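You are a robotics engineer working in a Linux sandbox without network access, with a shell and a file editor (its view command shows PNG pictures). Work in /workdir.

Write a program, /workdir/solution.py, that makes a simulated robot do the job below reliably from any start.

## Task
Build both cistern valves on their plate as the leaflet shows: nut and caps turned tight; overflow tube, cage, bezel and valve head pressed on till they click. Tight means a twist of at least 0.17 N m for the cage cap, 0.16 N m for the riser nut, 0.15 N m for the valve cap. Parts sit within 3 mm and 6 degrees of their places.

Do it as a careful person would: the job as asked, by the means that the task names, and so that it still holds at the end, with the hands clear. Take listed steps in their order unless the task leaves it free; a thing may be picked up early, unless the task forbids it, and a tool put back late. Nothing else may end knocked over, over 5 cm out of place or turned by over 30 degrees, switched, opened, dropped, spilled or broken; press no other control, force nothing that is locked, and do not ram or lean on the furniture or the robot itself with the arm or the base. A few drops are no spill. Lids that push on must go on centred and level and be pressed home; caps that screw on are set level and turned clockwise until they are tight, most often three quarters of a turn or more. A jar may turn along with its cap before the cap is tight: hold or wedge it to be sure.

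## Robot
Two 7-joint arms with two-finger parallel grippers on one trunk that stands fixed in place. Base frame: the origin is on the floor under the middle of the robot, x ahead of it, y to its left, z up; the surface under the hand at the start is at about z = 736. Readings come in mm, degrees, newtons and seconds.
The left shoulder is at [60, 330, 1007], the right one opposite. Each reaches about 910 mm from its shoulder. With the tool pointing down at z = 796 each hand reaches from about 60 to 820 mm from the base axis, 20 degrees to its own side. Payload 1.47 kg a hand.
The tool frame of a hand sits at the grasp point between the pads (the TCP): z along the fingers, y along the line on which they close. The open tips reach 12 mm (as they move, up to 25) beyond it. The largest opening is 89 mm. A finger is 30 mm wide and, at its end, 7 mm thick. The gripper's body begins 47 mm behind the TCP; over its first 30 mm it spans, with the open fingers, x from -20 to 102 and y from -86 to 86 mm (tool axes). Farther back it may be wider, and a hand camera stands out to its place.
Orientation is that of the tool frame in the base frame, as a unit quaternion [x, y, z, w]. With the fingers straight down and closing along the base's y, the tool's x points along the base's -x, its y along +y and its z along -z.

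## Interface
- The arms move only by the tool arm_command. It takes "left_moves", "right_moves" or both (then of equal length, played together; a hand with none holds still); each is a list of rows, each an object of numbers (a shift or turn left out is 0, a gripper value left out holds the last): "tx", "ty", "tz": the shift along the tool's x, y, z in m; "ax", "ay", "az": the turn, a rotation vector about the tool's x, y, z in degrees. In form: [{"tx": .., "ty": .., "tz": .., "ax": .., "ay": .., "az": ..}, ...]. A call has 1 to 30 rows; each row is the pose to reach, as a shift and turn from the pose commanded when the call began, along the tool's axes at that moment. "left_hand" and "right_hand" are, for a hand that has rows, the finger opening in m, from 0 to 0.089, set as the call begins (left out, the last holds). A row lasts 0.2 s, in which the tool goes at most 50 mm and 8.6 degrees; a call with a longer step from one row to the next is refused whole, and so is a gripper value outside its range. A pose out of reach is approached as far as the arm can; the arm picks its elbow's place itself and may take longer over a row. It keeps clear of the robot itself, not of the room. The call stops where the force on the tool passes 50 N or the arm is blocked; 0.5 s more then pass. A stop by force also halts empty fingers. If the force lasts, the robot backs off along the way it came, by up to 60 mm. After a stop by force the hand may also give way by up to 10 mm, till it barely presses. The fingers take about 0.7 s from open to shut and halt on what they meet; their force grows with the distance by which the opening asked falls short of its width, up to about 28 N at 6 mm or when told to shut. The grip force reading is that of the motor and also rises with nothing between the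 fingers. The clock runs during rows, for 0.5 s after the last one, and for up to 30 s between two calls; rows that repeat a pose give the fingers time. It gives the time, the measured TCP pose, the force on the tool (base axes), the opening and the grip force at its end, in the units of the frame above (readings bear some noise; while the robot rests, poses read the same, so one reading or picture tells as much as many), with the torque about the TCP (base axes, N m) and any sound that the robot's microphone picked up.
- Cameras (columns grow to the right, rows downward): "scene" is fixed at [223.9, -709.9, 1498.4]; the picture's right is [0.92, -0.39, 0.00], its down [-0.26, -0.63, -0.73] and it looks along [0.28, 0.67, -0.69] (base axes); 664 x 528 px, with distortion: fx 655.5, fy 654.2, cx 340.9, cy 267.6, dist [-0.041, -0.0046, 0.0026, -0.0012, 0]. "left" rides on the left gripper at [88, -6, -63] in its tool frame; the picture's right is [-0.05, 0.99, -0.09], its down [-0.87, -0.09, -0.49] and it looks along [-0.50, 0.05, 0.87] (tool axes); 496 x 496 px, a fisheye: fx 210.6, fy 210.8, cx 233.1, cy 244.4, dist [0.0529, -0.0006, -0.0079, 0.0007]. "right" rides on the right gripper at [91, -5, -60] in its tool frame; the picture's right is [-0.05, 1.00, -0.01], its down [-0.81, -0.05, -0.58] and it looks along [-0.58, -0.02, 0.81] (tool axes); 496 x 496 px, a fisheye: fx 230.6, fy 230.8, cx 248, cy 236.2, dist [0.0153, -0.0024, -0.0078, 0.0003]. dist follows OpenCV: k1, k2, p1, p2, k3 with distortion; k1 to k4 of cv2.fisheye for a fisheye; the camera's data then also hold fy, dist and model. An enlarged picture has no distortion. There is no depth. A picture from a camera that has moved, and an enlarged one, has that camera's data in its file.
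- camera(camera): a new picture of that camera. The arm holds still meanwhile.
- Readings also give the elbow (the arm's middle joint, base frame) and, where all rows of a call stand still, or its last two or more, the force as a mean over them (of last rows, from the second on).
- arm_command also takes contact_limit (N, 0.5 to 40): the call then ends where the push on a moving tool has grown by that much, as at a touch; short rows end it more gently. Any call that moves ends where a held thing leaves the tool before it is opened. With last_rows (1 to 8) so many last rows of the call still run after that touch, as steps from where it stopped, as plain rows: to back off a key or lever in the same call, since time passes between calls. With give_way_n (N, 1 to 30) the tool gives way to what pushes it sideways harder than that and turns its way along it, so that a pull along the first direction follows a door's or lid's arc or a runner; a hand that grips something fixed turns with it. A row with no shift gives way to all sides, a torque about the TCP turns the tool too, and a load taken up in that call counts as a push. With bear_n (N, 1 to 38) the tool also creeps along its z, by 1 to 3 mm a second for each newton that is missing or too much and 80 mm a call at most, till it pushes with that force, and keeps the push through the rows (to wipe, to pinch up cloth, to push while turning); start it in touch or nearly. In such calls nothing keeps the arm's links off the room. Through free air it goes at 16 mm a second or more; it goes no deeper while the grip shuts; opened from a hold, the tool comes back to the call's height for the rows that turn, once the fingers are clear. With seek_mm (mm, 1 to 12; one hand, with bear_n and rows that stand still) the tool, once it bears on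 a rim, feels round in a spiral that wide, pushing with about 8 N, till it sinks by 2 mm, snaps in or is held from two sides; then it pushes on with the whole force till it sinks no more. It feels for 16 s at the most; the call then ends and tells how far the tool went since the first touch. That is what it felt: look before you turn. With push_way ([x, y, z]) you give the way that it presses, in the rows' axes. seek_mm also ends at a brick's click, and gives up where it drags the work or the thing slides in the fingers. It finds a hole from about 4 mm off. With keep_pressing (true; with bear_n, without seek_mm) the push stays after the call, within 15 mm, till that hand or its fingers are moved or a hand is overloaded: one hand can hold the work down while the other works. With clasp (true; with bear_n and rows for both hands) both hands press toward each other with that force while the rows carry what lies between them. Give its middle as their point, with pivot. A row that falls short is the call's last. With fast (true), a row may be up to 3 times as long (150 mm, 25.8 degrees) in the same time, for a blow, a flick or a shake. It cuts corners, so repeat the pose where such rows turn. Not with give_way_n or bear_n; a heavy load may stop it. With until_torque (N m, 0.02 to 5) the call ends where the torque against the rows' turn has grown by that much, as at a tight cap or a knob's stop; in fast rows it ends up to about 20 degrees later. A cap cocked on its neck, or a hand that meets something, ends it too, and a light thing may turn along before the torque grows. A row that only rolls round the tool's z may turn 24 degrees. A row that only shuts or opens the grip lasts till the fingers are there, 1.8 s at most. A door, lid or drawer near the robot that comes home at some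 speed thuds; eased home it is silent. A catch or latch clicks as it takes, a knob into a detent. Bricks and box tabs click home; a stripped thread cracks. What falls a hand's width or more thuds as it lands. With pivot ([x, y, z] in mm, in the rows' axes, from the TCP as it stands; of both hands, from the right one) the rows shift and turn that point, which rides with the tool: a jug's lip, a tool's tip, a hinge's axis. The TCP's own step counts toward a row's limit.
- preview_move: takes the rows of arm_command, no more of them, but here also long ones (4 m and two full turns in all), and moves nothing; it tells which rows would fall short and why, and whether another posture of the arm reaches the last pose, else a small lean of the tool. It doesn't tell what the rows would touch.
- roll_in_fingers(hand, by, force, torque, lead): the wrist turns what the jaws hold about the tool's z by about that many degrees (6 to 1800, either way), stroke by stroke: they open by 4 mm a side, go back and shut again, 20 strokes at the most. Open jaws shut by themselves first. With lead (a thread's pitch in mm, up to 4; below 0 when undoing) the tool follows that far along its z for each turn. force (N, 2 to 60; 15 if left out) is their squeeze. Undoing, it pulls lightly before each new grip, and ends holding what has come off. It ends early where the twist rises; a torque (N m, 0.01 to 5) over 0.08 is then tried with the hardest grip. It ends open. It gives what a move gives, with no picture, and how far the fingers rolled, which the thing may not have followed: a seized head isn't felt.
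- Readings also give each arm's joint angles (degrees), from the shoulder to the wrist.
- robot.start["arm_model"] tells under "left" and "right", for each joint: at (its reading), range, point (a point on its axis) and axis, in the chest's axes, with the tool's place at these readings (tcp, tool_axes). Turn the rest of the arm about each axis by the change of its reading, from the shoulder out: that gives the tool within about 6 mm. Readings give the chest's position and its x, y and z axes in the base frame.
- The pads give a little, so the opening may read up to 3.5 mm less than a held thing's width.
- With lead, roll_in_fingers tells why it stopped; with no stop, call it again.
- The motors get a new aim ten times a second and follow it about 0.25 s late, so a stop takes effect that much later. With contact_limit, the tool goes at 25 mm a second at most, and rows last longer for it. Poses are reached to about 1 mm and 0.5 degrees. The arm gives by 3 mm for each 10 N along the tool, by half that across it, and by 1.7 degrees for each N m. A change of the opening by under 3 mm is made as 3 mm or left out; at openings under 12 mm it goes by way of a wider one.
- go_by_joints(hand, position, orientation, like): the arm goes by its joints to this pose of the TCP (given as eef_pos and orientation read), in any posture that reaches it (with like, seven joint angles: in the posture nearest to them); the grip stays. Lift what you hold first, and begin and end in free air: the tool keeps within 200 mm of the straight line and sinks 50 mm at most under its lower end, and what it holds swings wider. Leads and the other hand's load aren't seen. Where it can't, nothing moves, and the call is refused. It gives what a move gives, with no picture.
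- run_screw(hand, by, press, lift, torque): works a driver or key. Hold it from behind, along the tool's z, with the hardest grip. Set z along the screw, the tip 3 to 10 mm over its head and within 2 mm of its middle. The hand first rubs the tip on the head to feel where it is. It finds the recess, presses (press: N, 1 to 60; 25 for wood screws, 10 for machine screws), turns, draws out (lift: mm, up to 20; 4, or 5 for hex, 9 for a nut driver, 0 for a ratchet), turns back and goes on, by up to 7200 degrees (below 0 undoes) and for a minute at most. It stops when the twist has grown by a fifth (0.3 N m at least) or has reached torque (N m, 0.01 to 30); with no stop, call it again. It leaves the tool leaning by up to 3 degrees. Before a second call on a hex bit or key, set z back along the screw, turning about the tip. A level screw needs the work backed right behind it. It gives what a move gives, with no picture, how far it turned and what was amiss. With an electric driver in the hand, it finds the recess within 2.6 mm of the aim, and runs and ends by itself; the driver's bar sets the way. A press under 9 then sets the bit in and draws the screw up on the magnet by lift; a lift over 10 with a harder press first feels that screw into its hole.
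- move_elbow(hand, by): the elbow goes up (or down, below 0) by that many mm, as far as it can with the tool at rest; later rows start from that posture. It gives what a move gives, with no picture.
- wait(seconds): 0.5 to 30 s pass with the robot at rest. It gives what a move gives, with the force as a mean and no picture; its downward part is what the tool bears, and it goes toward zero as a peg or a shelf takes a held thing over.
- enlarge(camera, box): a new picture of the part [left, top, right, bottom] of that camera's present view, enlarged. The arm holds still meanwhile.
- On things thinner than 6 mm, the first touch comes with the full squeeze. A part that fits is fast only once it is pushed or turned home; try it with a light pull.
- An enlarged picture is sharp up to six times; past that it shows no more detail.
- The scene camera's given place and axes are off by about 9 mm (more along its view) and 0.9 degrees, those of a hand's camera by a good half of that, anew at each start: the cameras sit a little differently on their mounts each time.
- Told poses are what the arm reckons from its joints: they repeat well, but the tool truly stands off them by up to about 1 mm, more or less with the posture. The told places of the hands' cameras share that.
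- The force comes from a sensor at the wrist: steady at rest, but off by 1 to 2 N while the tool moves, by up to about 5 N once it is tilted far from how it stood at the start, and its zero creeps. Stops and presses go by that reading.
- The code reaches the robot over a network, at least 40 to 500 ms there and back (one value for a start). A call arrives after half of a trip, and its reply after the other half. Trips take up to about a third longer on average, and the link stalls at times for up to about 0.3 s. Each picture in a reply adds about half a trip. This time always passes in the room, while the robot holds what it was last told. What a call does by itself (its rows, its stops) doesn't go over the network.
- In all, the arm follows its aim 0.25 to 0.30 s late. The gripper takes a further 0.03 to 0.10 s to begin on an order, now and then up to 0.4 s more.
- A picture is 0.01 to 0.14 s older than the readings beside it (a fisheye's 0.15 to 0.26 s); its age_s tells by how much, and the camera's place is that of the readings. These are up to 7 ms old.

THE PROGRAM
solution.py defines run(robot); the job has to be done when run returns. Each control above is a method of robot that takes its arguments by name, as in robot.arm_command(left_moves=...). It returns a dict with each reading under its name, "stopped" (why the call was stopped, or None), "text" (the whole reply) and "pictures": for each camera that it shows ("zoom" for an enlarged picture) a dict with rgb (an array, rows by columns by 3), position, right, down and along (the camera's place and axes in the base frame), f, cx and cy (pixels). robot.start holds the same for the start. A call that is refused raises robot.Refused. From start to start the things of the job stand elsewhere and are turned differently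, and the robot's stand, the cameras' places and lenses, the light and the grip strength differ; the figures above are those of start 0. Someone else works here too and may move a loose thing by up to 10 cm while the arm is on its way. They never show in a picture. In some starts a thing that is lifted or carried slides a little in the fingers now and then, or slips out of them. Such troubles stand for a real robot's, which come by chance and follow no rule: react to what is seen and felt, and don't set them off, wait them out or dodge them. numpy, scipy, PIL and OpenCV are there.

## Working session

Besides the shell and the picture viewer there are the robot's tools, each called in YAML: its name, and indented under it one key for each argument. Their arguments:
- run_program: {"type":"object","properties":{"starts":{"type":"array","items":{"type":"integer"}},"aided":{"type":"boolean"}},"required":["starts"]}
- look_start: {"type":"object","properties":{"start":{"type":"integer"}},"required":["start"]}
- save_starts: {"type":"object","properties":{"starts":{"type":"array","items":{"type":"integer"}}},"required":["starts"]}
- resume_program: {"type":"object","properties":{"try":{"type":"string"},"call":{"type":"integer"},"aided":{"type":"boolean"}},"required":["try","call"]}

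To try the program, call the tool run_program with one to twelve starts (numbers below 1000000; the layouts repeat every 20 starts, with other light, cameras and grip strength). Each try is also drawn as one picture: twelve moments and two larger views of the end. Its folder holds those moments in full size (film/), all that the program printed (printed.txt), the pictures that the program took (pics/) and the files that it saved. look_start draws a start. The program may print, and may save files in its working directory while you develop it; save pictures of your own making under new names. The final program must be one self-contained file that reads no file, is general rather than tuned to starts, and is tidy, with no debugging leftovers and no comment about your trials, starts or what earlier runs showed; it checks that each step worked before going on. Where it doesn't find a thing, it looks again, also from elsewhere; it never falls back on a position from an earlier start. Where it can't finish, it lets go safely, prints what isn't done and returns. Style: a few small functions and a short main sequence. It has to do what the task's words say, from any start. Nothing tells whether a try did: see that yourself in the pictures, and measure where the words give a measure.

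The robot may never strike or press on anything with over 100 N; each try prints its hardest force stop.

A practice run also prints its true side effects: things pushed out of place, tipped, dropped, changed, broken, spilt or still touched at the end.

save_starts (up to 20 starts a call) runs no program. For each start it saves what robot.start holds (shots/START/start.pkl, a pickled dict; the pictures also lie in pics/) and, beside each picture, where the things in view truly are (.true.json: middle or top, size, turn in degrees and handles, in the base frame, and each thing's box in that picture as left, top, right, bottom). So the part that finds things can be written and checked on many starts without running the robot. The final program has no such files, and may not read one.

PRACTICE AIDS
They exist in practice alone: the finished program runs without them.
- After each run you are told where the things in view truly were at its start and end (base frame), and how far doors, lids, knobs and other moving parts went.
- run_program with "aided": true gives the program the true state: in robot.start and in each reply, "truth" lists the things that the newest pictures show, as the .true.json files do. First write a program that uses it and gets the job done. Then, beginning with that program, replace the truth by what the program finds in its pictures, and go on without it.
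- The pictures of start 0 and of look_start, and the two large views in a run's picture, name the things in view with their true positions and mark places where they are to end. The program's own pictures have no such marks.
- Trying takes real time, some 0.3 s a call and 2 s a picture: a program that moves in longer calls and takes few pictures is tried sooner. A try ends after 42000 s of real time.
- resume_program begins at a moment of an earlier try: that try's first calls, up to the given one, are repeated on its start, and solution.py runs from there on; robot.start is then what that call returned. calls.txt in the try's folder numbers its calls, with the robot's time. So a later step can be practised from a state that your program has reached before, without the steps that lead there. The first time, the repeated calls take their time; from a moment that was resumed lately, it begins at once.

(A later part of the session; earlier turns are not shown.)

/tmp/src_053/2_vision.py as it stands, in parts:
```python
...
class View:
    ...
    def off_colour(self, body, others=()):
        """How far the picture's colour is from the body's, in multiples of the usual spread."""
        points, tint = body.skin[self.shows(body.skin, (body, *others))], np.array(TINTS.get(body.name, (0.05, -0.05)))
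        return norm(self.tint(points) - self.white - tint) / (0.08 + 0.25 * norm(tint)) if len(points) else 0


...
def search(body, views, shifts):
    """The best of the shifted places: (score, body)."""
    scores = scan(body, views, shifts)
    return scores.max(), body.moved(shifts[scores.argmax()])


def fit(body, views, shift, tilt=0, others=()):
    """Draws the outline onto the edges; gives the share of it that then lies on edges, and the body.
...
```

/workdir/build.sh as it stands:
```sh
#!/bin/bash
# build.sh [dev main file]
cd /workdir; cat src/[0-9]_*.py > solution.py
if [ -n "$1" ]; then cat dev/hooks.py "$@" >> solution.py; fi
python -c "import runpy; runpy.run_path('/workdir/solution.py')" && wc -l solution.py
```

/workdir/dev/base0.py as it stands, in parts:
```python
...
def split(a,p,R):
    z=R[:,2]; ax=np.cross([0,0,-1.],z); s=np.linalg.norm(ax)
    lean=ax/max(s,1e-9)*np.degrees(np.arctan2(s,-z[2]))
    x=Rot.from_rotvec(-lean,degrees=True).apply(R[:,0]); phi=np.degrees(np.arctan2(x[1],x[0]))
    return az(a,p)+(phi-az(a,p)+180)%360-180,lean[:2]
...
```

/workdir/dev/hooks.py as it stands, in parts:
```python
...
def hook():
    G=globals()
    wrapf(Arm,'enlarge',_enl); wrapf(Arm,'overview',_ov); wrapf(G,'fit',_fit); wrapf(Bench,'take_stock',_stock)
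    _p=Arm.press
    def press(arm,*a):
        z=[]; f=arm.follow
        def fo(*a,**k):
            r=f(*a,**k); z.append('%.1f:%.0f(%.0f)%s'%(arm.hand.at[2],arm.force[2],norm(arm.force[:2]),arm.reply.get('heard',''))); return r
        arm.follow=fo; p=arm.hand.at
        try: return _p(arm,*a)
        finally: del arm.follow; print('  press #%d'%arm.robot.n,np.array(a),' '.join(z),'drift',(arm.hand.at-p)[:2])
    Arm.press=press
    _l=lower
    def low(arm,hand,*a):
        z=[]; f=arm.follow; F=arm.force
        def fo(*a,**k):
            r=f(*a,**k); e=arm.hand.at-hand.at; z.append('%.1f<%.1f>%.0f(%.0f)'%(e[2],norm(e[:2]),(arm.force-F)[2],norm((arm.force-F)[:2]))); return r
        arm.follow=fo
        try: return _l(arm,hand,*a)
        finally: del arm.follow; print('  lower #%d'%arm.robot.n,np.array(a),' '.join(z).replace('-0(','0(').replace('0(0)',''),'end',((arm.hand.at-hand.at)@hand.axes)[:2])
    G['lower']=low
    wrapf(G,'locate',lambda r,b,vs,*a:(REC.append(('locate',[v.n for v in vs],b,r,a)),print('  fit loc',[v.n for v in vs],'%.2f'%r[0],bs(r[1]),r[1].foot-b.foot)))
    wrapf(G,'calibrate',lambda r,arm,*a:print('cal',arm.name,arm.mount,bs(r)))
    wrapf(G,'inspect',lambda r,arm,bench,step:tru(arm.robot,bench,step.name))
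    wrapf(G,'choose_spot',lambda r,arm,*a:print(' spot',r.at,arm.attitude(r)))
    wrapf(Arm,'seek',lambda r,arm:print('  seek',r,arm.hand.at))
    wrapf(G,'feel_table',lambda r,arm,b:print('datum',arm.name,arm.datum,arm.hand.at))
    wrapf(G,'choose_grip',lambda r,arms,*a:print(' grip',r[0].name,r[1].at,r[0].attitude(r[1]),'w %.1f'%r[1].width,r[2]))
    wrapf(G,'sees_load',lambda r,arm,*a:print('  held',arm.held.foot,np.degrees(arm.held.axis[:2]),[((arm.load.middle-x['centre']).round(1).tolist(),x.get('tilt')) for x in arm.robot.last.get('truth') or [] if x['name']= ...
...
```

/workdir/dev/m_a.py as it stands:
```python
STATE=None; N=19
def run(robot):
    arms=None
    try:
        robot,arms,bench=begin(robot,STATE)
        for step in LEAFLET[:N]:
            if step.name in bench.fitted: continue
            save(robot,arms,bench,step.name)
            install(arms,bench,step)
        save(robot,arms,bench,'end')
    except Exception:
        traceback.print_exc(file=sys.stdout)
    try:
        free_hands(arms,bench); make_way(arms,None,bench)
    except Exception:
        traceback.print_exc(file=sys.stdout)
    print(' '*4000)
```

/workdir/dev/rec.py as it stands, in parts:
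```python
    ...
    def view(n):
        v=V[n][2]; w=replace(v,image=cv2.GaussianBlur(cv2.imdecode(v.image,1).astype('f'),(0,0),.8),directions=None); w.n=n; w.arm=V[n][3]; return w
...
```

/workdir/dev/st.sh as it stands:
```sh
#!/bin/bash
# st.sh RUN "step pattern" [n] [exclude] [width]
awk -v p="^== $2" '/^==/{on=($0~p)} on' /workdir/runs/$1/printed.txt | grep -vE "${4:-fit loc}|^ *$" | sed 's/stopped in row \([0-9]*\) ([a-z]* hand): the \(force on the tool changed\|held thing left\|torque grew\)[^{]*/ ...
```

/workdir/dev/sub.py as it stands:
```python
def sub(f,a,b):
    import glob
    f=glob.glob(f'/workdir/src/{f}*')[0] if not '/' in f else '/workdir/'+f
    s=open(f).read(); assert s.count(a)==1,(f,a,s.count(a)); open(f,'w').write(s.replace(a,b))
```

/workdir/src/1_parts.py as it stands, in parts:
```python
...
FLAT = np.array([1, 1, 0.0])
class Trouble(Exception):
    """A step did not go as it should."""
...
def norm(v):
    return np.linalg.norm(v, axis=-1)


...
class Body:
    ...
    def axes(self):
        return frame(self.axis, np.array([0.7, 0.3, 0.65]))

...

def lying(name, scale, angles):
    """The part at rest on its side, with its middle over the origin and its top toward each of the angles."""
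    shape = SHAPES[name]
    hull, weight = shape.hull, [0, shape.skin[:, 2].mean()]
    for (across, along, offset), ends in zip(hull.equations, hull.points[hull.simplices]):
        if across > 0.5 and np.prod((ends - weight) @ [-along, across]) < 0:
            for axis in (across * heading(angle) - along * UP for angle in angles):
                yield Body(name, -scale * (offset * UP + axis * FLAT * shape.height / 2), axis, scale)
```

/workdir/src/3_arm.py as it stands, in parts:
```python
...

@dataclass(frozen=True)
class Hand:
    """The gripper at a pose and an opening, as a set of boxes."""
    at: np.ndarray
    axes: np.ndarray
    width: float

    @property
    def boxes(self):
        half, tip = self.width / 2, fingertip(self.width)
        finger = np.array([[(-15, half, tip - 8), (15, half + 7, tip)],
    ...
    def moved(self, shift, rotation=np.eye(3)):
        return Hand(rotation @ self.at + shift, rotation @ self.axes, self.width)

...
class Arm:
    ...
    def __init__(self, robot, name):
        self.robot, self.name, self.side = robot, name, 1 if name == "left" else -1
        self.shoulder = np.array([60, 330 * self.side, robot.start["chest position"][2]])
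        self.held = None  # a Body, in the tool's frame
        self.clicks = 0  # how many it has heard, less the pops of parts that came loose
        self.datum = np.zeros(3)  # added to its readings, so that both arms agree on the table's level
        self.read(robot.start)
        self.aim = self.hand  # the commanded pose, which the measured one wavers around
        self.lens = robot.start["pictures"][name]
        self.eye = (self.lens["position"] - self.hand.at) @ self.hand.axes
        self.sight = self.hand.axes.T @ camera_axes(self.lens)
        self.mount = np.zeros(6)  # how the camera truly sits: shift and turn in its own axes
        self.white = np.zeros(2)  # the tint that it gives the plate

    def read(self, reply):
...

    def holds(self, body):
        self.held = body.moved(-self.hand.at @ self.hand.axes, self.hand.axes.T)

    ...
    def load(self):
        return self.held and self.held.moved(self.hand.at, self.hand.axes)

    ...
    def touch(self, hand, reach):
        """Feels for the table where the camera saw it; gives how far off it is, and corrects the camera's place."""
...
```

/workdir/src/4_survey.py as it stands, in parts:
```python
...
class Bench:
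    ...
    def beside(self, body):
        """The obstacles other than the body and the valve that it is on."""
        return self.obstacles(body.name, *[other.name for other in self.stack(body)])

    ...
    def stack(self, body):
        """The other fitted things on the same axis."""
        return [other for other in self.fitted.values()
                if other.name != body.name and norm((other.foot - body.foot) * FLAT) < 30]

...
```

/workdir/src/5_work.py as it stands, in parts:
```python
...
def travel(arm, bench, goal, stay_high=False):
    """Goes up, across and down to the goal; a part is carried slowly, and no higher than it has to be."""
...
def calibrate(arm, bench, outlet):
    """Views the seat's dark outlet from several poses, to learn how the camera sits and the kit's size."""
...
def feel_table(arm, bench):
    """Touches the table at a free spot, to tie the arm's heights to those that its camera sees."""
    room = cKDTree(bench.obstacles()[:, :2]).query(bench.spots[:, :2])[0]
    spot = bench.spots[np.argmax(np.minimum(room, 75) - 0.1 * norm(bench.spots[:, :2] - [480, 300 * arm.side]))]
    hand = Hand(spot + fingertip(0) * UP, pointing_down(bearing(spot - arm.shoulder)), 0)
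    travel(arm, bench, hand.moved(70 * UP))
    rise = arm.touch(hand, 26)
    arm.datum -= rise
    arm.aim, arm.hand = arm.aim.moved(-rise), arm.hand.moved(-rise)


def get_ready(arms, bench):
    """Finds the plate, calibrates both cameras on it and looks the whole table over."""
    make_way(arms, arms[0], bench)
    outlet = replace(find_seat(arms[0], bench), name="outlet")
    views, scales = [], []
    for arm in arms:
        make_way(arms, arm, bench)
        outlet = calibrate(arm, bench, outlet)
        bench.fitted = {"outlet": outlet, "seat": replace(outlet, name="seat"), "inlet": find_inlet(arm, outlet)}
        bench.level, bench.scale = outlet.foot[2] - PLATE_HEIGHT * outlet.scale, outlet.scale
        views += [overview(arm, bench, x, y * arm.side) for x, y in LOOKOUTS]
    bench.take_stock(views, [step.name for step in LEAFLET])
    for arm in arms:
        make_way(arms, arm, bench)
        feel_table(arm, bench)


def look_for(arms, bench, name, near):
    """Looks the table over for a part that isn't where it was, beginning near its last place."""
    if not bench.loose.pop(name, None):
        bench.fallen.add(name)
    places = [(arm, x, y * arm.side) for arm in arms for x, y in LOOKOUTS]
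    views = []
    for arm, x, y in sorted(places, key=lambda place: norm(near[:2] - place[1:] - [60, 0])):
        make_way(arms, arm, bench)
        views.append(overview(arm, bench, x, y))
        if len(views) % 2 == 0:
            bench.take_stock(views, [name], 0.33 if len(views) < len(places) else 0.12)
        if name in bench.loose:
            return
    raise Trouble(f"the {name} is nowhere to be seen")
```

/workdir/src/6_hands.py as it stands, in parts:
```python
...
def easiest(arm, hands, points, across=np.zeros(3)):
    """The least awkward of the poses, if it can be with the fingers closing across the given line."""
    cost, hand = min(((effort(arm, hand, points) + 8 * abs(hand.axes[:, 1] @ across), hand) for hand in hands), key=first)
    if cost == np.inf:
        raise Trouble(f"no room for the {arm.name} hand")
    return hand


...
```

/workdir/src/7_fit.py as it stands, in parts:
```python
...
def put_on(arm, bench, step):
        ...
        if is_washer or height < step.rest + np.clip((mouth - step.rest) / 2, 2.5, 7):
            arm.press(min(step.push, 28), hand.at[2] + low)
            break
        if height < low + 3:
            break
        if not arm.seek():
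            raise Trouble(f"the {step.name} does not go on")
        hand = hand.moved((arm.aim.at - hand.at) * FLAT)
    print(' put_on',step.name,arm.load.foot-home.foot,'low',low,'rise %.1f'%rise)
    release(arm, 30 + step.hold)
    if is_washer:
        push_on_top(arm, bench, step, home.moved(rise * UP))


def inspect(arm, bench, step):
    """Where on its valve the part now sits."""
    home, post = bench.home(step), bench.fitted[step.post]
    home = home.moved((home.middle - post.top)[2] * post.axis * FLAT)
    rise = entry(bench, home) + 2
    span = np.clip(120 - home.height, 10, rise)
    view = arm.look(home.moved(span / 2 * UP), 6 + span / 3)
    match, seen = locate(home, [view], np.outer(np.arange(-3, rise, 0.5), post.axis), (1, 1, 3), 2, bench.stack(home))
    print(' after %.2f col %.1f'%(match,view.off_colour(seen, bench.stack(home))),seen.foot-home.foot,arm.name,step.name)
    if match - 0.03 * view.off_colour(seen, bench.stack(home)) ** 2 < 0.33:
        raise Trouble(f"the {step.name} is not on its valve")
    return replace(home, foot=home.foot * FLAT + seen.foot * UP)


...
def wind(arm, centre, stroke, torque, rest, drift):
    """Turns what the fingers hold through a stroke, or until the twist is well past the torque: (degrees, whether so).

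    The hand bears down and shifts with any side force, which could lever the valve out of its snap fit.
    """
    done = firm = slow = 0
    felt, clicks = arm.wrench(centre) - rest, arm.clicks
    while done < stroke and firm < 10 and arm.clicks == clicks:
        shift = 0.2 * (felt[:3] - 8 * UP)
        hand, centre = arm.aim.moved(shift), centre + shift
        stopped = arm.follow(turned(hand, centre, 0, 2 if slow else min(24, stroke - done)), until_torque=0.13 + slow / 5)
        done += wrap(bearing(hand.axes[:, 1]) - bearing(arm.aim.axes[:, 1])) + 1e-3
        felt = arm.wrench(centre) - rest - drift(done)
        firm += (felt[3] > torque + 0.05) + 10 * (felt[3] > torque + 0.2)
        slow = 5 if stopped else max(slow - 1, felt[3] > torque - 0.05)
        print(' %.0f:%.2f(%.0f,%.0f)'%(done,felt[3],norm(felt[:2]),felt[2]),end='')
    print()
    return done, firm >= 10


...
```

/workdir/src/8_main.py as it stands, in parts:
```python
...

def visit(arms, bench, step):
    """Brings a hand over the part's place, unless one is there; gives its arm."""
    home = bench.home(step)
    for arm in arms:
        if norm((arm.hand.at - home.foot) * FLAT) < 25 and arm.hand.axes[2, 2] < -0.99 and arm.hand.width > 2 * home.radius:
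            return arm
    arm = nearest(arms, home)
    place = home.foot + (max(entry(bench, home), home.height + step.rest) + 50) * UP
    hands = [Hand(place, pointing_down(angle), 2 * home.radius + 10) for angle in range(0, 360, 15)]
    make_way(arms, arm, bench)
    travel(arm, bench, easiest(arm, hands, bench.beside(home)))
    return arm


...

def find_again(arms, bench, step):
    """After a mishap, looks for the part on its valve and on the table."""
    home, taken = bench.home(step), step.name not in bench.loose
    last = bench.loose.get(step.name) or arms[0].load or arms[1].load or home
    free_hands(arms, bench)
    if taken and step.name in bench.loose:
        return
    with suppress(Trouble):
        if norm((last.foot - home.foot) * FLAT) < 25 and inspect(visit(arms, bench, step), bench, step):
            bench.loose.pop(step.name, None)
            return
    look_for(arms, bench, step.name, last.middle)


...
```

```bash
cd /workdir && cat > dev/nut.py <<'E'
import re,glob,sys,numpy as np
name=sys.argv[1]
for f in sorted(sum((glob.glob(f'runs/{a}*/printed.txt') for a in sys.argv[2:]),[])):
    t=open(f).read()
    m=re.search(r'== %s at.*?(?=\n== |\Z)'%name,t,re.S)
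    if not m: continue
    s=m[0]; s=re.sub(r'  #\d+ [^\n]*\n','',s)
    L=[[(float(a),float(b)) for a,b in re.findall(r' (\d+):(-?\d\.\d\d)\(',l)] for l in s.split('\n') if re.match(r' -?\d+:-?\d\.\d\d\(',l)]
    L=[l for l in L if l]
    if not L: continue
    H=re.findall(r' after \S+ col \S+ \[.* (\S+) *\]',s)
    print(f[5:8]+f[14:16].strip('/').rjust(3),'deg %4.0f'%sum(l[-1][0] for l in L),'h',*H[:3],'max/stroke',' '.join('%.0f'%(100*max(b for a,b in l)) for l in L[-9:-1]),'| end',' '.join('%.0f'%(100*b) for a,b in L[-1][-7:]))
E
python dev/nut.py "riser nut" 054 057 059 060
```

```text
054 10 deg 2339 h 12.63 1.04 max/stroke 5 0 7 8 0 -3 6 -0 | end 1 22 25 29 29 -1 69
054 11 deg 2035 h 10.27 1.3 max/stroke 6 12 9 9 3 13 14 21 | end 7 -18 30 25 27 44
054  2 deg 2122 h 12.24 0.49 max/stroke 2 3 2 3 6 7 8 12 | end -7 25 25 23 26 40
054  5 deg 2630 h 16.13 0.85 max/stroke 10 8 7 6 10 10 8 5 | end 29 21 29 33 26 -12 37
054  7 deg 2289 h 13.73 1.22 max/stroke 1 3 3 6 3 6 -0 27 | end -9 31 25 31 45
054  8 deg 2462 h 15.01 1.75 max/stroke 1 1 4 7 9 8 6 7 | end -1 1 4 8 -0 52
054  9 deg 2014 h 12.25 2.27 max/stroke 14 7 5 10 11 1 7 33 | end -21 24 28 19 28 37
057  0 deg 2060 h 11.69 1.45 max/stroke 9 6 7 5 11 15 18 13 | end 8 6 15 33 27 28 36
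057  1 deg 1868 h 10.08 2.65 max/stroke 5 9 7 -0 7 5 6 5 | end 23 25 27 27 26 23 42
057 11 deg 1987 h 10.28 0.34 max/stroke 6 1 7 11 13 10 10 26 | end -2 31 35 76
057 12 deg 2060 h 11.86 0.45 max/stroke 6 6 10 7 9 7 7 6 | end 6 -13 24 29 32 33 50
057 13 deg 2630 h 14.48 3.01 max/stroke 13 17 19 19 16 11 11 15 | end 3 3 31 34 33 30 46
057  3 deg 2321 h 13.86 1.02 max/stroke 5 6 7 6 4 6 9 8 | end 30 29 31 32 31 6 88
057  4 deg 2020 h 11.16 1.19 max/stroke 5 7 4 4 9 9 7 11 | end 24 23 22 27 31 30 49
057  6 deg 1858 h 11.03 2.1 max/stroke 6 3 9 12 7 6 8 8 | end -22 29 28 22 25 23 45
059 31 deg 1798 h 11.9 1.48 max/stroke 2 5 6 8 7 4 5 -2 | end -5 -4 20 18 19 34 53
059 34 deg 1983 h 12.97 0.78 max/stroke 8 9 9 7 5 9 4 22 | end -14 64
059 35 deg 2227 h 12.22 -0.47 max/stroke 4 7 7 4 6 2 7 3 | end 22 28 32 17 27 30 46
059 37 deg 2585 h 15.41 0.18 max/stroke 4 4 6 -1 9 1 6 10 | end -14 32 30 25 48
059 38 deg 2505 h 15.11 1.32 max/stroke 7 5 9 7 5 8 8 8 | end 26 30 33 31 23 0 84
060 12 deg 2058 h 11.78 1.78 max/stroke 13 13 10 14 14 11 12 14 | end 7 10 12 33 34 40
060 24 deg 1620 h 11.43 2.05 max/stroke 8 13 12 8 15 17 21 23 | end 22 23 24 22 24 22 25
060 25 deg 2631 h 16.11 0.14 6.43 max/stroke 12 24 15 12 18 17 19 38 | end -23 29 29 33 46
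060 27 deg 2289 h 14.73 0.57 max/stroke 2 2 1 7 10 10 8 31 | end -15 36 32 30 45
060 31 deg 1807 h 10.39 0.99 max/stroke 3 2 2 6 6 9 3 30 | end -14 29 53
060 35 deg 2209 h 13.83 0.87 max/stroke 8 4 4 9 2 7 8 10 | end 20 23 26 26 27 28 38
060 39 deg 2436 h 12.52 0.96 max/stroke 13 12 11 11 11 8 13 9 | end -0 -21 32 26 36 38
```

```bash
cd /workdir && python dev/nut.py "cage cap" 054 057 059 060 | sed 's/max.stroke//'; echo; python dev/nut.py "valve cap" 054 057 059 060| sed 's/max.stroke//'; for s in 24 31; do dev/st.sh 060_start$s "cage cap" 60 "fit loc" 420 | sed -n '/strokes/,/came loose/p'; done
```

```text
054 10 deg  764 h 3.99 -0.22  6 5 5 5 | end 30 32 32 32 31 -17 62
054  2 deg  643 h 4.03 0.64  4 4 4 | end 25 27 30 32 31 31 55
054  5 deg  605 h 3.49 0.16  5 5 4 | end 28 30 30 32 36 2 75
054  8 deg  788 h 4.3 2.76 2.69  5 6 5 6 | end 28 31 31 31 31 4 68
054  9 deg  867 h 4.7 0.23  8 6 6 6 | end 29 30 31 30 29 -4 72
057  0 deg  729 h 3.31 -0.74  4 5 6 26 | end -31 33 32 33 57
057  1 deg  695 h 2.18 -0.91  6 5 5 | end 26 29 33 32 32 31 49
057 12 deg  829 h 4.29 -0.76  4 5 6 5 | end 25 25 29 32 34 32 51
057 13 deg  713 h 3.56 0.81 0.86  5 5 6 8 | end 27 30 31 32 31 7 80
057  3 deg  614 h 3.18 -0.77  3 5 4 | end 27 31 33 34 34 34 53
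057  4 deg  773 h 4.09 0.49  6 6 7 5 | end 29 31 32 31 32 3 76
057  6 deg  879 h 4.8 -0.05  5 5 4 5 | end 26 28 30 32 31 32 44
059 31 deg  742 h 3.82 -0.27  4 4 6 21 | end 29 32 32 33 32 28 44
059 34 deg  622 h 3.17 -0.65  4 6 6 | end 30 31 33 29 30 30 37
059 37 deg  692 h 3.79 -0.09  5 4 6 | end 30 31 34 31 32 9 91
059 38 deg  766 h 4.06 0.48  6 6 5 7 | end 28 29 32 34 32 31 43
060 12 deg  830 h 4.79 -0.94  5 4 2 3 | end 22 25 27 31 29 28 40
060 24 deg  773 h 3.51 2.21 2.18  6 5 4 4 | end 24 27 30 31 32 31 45
060 27 deg  835 h 4.57 0.02  4 5 6 5 | end 27 30 33 33 31 33 50
060 31 deg  773 h 4.81 4.28 4.14  5 5 6 5 | end 31 33 33 29 25 33 48
060 35 deg  735 h 3.89 -0.17  5 5 7 24 | end -28 30 29 32 33 31 63

054 10 deg  785 h 5.06 1.58  5 4 4 4 4 3 4 4 | end -4 3 3 1 38
054  2 deg  727 h 3.93 1.07  5 3 6 4 4 4 5 4 | end -1 3 3 57
054  5 deg  606 h 3.93 1.32  3 4 4 3 3 3 3 3 | end 22 23 25 26 26 26 39
054  8 deg  788 h 5.12 1.24  5 4 5 5 4 5 3 5 | end 22 26 27 28 28 29 49
054  9 deg  870 h 5.28 0.29  5 5 4 5 5 6 6 3 | end 25 27 30 30 31 29 60
057  0 deg  749 h 4.11 0.34  5 6 4 4 6 7 6 25 | end 23 24 27 2 -3 4 51
057  1 deg  700 h 3.73 3.13  4 5 4 5 5 3 5 5 | end 29 30 30 34 34 27 27
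057 12 deg  842 h 5.22 0.74  2 4 2 3 3 5 3 4 | end -1 -4 3 54
057 13 deg  747 h 4.83 1.19  5 5 6 5 4 5 5 5 | end 2 -3 3 3 5 29 53
057  3 deg  614 h 4.24 0.75  4 4 3 3 3 3 2 | end 4 3 3 2 3 4 36
057  4 deg  773 h 5.04 1.08  2 2 3 3 3 3 3 3 | end 21 21 23 26 26 27 35
057  6 deg  896 h 6.04 1.89  3 4 4 3 3 4 4 4 | end 4 4 3 -3 3 3 42
059 31 deg  740 h 5.05 1.09  8 7 4 4 4 7 12 6 | end 26 27 29 31 31 30 46
059 34 deg  655 h 4.01 0.62  3 3 4 4 4 4 3 3 | end -5 0 3 37
059 37 deg  745 h 5.33 0.89  5 4 5 5 5 3 4 5 | end -1 36
059 38 deg  769 h 5.3 0.98  4 5 5 6 5 4 6 5 | end 9 -26 18 28 28 28 45
060 12 deg  842 h 5.84 1.31  5 5 5 6 5 6 6 5 | end 29 4 -11 4 5 24 79
060 24 deg  774 h 5.78 1.79  3 4 4 4 4 4 3 5 | end 21 25 26 28 29 28 45
060 27 deg  835 h 6.09 0.92  3 4 4 4 4 4 3 3 | end 27 28 28 24 -17 34 66
060 31 deg  740 h 4.4 0.78  4 2 1 1 3 -1 3 2 | end 23 27 27 30 31 28 40
060 35 deg  750 h 5.29 0.81  4 3 3 4 4 4 2 4 | end 7 -5 2 31 44
 strokes left [0. 0. 88.14] 180
 24:0.04(4,4) 48:0.05(3,5) 72:0.06(1,5) 96:0.04(2,6) 120:0.04(1,7) 144:0.04(1,7) 168:0.04(4,7) 180:0.06(1,6)
 24:0.03(3,4) 48:0.05(2,4) 72:0.03(2,5) 96:-0.04(2,5) #1262 1627s arm_ l {'until_torque': np.float64(0.13)} 3 [491.5 99.8 904.3] F [-1.8 0.4 6.8] M [0.17 -0.15 0.05] w 49.2 25.3 {'heard': 'pop'}
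 120:0.05(2,7)
At the cage cap: a snap fit came loose.
 strokes left [0. 0. 88.14] 180
 24:0.03(2,3) 48:0.04(3,5) 72:0.03(4,7) 96:0.03(3,6) 120:0.03(2,5) 144:0.03(2,8) 168:0.04(2,7) 180:0.03(2,6)
 24:0.04(1,3) 48:0.04(2,5) 72:0.02(3,7) 96:0.03(2,7) 120:0.04(1,6) 144:0.03(1,8) 168:0.04(1,7) 180:0.03(2,8)
 24:0.03(4,5) 48:0.04(2,5) 72:0.03(2,6) #1333 1726s arm_ l {'until_torque': np.float64(0.13)} 3 [490.8 100.3 902.2] F [0.1 0.0 0.7] M [0.09 -0.1 -0.16] w 48.3 25.6 row3 torque grew 
 95:-0.17(1,1) 97:0.19(1,3) 99:0.22(3,7) 101:0.24(3,7) 103:0.27(1,6) 105:0.30(1,5) 107:0.31(3,8) 109:0.32(0,8) 111:0.31(0,8) 113:0.45(0,7)
 after 0.87 col 0.3 [-0.02 0.4 -0.71] left cage cap
 TRUE cage cap [491.0 100.0 882.0] yaw 5.0 tilt 0 levels [121.47 145.77]
 strokes right [0. 0. 92.37] 180
 #1171 1536s arm_ r {'right_hand': 0.0} 1 [636.2 -27.9 898.7] F [0.8 0.5 0.3] M [-0.03 -0.01 0.01] w 50.7 25.6 {'heard': 'pop'}
 24:0.03(1,3) 48:0.04(1,6) 72:0.01(2,6) 96:0.02(1,5) 120:0.04(1,7) 144:0.05(1,6) 168:0.05(1,8) 180:0.04(1,8)
At the cage cap: a snap fit came loose.
 strokes right [0. 0. 92.37] 180
 24:0.03(3,4) 48:0.04(2,5) 72:0.03(2,5) 96:0.04(2,6) 120:0.05(1,6) 144:0.04(1,7) 168:0.04(1,7) 180:0.03(0,7)
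 24:0.05(1,3) 48:0.05(1,4) 72:0.04(2,4) 96:0.05(1,6) 120:0.05(2,7) 144:0.06(1,6) 168:0.05(1,7) 180:0.04(3,7)
 24:0.04(2,3) 48:0.04(1,4) 72:0.04(1,5) 96:0.04(1,5) 120:0.04(1,6) 144:0.05(1,6) 168:0.04(1,7) 180:0.03(2,7)
 24:0.11(2,4) #1273 1676s arm_ r {'until_torque': np.float64(0.13)} 3 [637.0 -27.8 896.0] F [0.8 0.6 0.6] M [-0.11 0.05 -0.24] w 50.7 25.3 row3 torque grew 
 37:-0.24(1,0) 39:0.29(0,2) 41:0.31(1,5) 43:0.33(1,5) 45:0.33(1,6) 47:0.29(1,6) 49:0.25(2,6) 51:0.33(3,8) 53:0.48(1,7)
 after 0.83 col 0.3 [-0.31 0.02 0.41] right cage cap
 TRUE cage cap [637.0 -28.0 875.0] yaw 147.0 tilt 0 levels [109.69 134.17]
```

```bash
cd /workdir && python - <<'E'
exec(open('dev/sub.py').read())
sub('7_','''    return done, firm >= 10
''','''    return done, felt[3] > torque + 0.2 or firm >= 10 and done < 60
''')
sub('7_','''    """Turns what the fingers hold through a stroke, or until the twist is well past the torque: (degrees, whether so).

    The hand bears down and shifts with any side force, which could lever the valve out of its snap fit.
    """''','''    """Turns what the fingers hold through a stroke, or until the twist is past the torque: (degrees, whether tight).

    The hand bears down and shifts with any side force, which could lever the valve out of its snap fit.
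    Friction builds up along a stroke, so a twist that is only a little past the torque counts only early in it.
    """''')
sub('7_','''def inspect(arm, bench, step):
    """Where on its valve the part now sits."""''','''def inspect(arm, bench, step, lead=-0.1):
    """Where on its valve the part now sits; its outline must have that lead over the edges that it would hide."""''')
sub('7_','''    print(' after %.2f col %.1f'%(match,view.off_colour(seen, bench.stack(home))),seen.foot-home.foot,arm.name,step.name)
    if match - 0.03 * view.off_colour(seen, bench.stack(home)) ** 2 < 0.33:
''','''    hidden = fit(post, [view], (1, 1, 1), 0, [Stencil(seen), *bench.stack(post)])[0]
    print(' after %.2f col %.1f'%(match,view.off_colour(seen, bench.stack(home))),seen.foot-home.foot,arm.name,step.name,'hid %.2f'%hidden)
    if match - 0.03 * view.off_colour(seen, bench.stack(home)) ** 2 < max(0.2, hidden + lead):
''')
sub('1_','''def lying(name''','''@dataclass(frozen=True)
class Stencil:
    """Hides all that the body doesn't."""
    body: Body

    def hides(self, points, eye):
        return ~self.body.hides(points, eye)


def lying(name''')
sub('7_','''    print(' put_on',step.name''','''    if arm.hand.width < 5:
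        raise Trouble(f"the {step.name} has slipped")
    print(' put_on',step.name''')
sub('8_','''def visit(arms, bench, step):
    """Brings a hand over the part's place, unless one is there; gives its arm."""
    home = bench.home(step)
    for arm in arms:
''','''def visit(arms, bench, step, anew=False):
    """Has a hand over the part's place, if need be anew from another side; gives its arm."""
    home = bench.home(step)
    for arm in arms * (not anew):
''')
sub('8_','''    travel(arm, bench, easiest(arm, hands, bench.beside(home)))''','''    travel(arm, bench, easiest(arm, hands, bench.beside(home), arm.hand.axes[:, 1] * anew))''')
sub('8_','''def find_again(arms, bench, step):''','''def find_again(arms, bench, step, tries):''')
sub('8_','''    with suppress(Trouble):
        if norm((last.foot - home.foot) * FLAT) < 25 and inspect(visit(arms, bench, step), bench, step):
            bench.loose.pop(step.name, None)
            return
''','''    if norm((last.foot - home.foot) * FLAT) < 25 or step.name in bench.fallen and tries > 2:
        with suppress(Trouble):
            inspect(visit(arms, bench, step, anew=True), bench, step, -0.1 if last is home else 0.4 - tries / 10)
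            bench.loose.pop(step.name, None)
            return
''')
sub('8_','find_again(arms, bench, step)\n','find_again(arms, bench, step, tries)\n')
sub('3_','''    def holds(self, body):''','''    def rezero(self, shift):
        self.datum = self.datum + shift
        self.aim, self.hand = self.aim.moved(shift), self.hand.moved(shift)

    def holds(self, body):''')
sub('3_','''so that both arms agree on the table's level''','''so that both arms agree on where things are''')
sub('5_','''    rise = arm.touch(hand, 26)
    arm.datum -= rise
    arm.aim, arm.hand = arm.aim.moved(-rise), arm.hand.moved(-rise)
''','''    arm.rezero(-arm.touch(hand, 26))
''')
sub('5_','''    views, scales = [], []
''','''    views = []
''')
sub('5_','''        outlet = calibrate(arm, bench, outlet)
''','''        seen = calibrate(arm, bench, outlet)
        outlet = replace(outlet, scale=(outlet.scale + seen.scale) / 2) if views else seen
        arm.rezero(outlet.foot - seen.foot)
''')
E
python - <<'E'
import pickle
O=pickle.load(open('/tmp/i0.pkl','rb'))+pickle.load(open('/tmp/i1.pkl','rb'))
for o in O:
    if o[2] in('cone washer','outlet seal') and (o[5]>2 or o[4]<.55 or o[6]>3): print(o[0],o[1],o[2],'%.2f col %.1f h %.1f hid %.2f'%(o[4],o[5],o[6],o[7][0]))
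E
```

```text
057_start12 151 cone washer 0.57 col 6.5 h -4.2 hid 0.26
057_start12 267 cone washer 0.55 col 8.4 h -4.7 hid 0.27
057_start12 315 cone washer 0.61 col 7.2 h -4.1 hid 0.27
057_start12 425 outlet seal 0.29 col 2.8 h 5.5 hid 0.71
060_start12 158 cone washer 0.59 col 7.2 h -4.0 hid 0.28
060_start12 210 cone washer 0.58 col 7.8 h -4.8 hid 0.27
060_start24 153 cone washer 0.63 col 4.8 h -3.5 hid 0.41
059_start25 440 outlet seal 0.37 col 2.8 h 6.9 hid 0.82
059_start25 523 outlet seal 0.38 col 2.8 h 7.2 hid 0.82
059_start25 609 outlet seal 0.39 col 2.8 h 6.9 hid 0.83
059_start36 575 outlet seal 0.30 col 2.8 h 6.2 hid 0.83
059_start38 155 cone washer 0.63 col 7.1 h -4.1 hid 0.34
059_start39 579 outlet seal 0.28 col 2.8 h 3.7 hid 0.81
060_start36 241 outlet seal 0.75 col 2.3 h -1.1 hid 0.08
```

```bash
cd /workdir && sed -i "s/wrapf(G,'inspect',lambda r,arm,bench,step:/wrapf(G,'inspect',lambda r,arm,bench,step,*a:/" dev/hooks.py && ./build.sh dev/m_a.py && python -c "import solution"
```

```text
1748 solution.py
```

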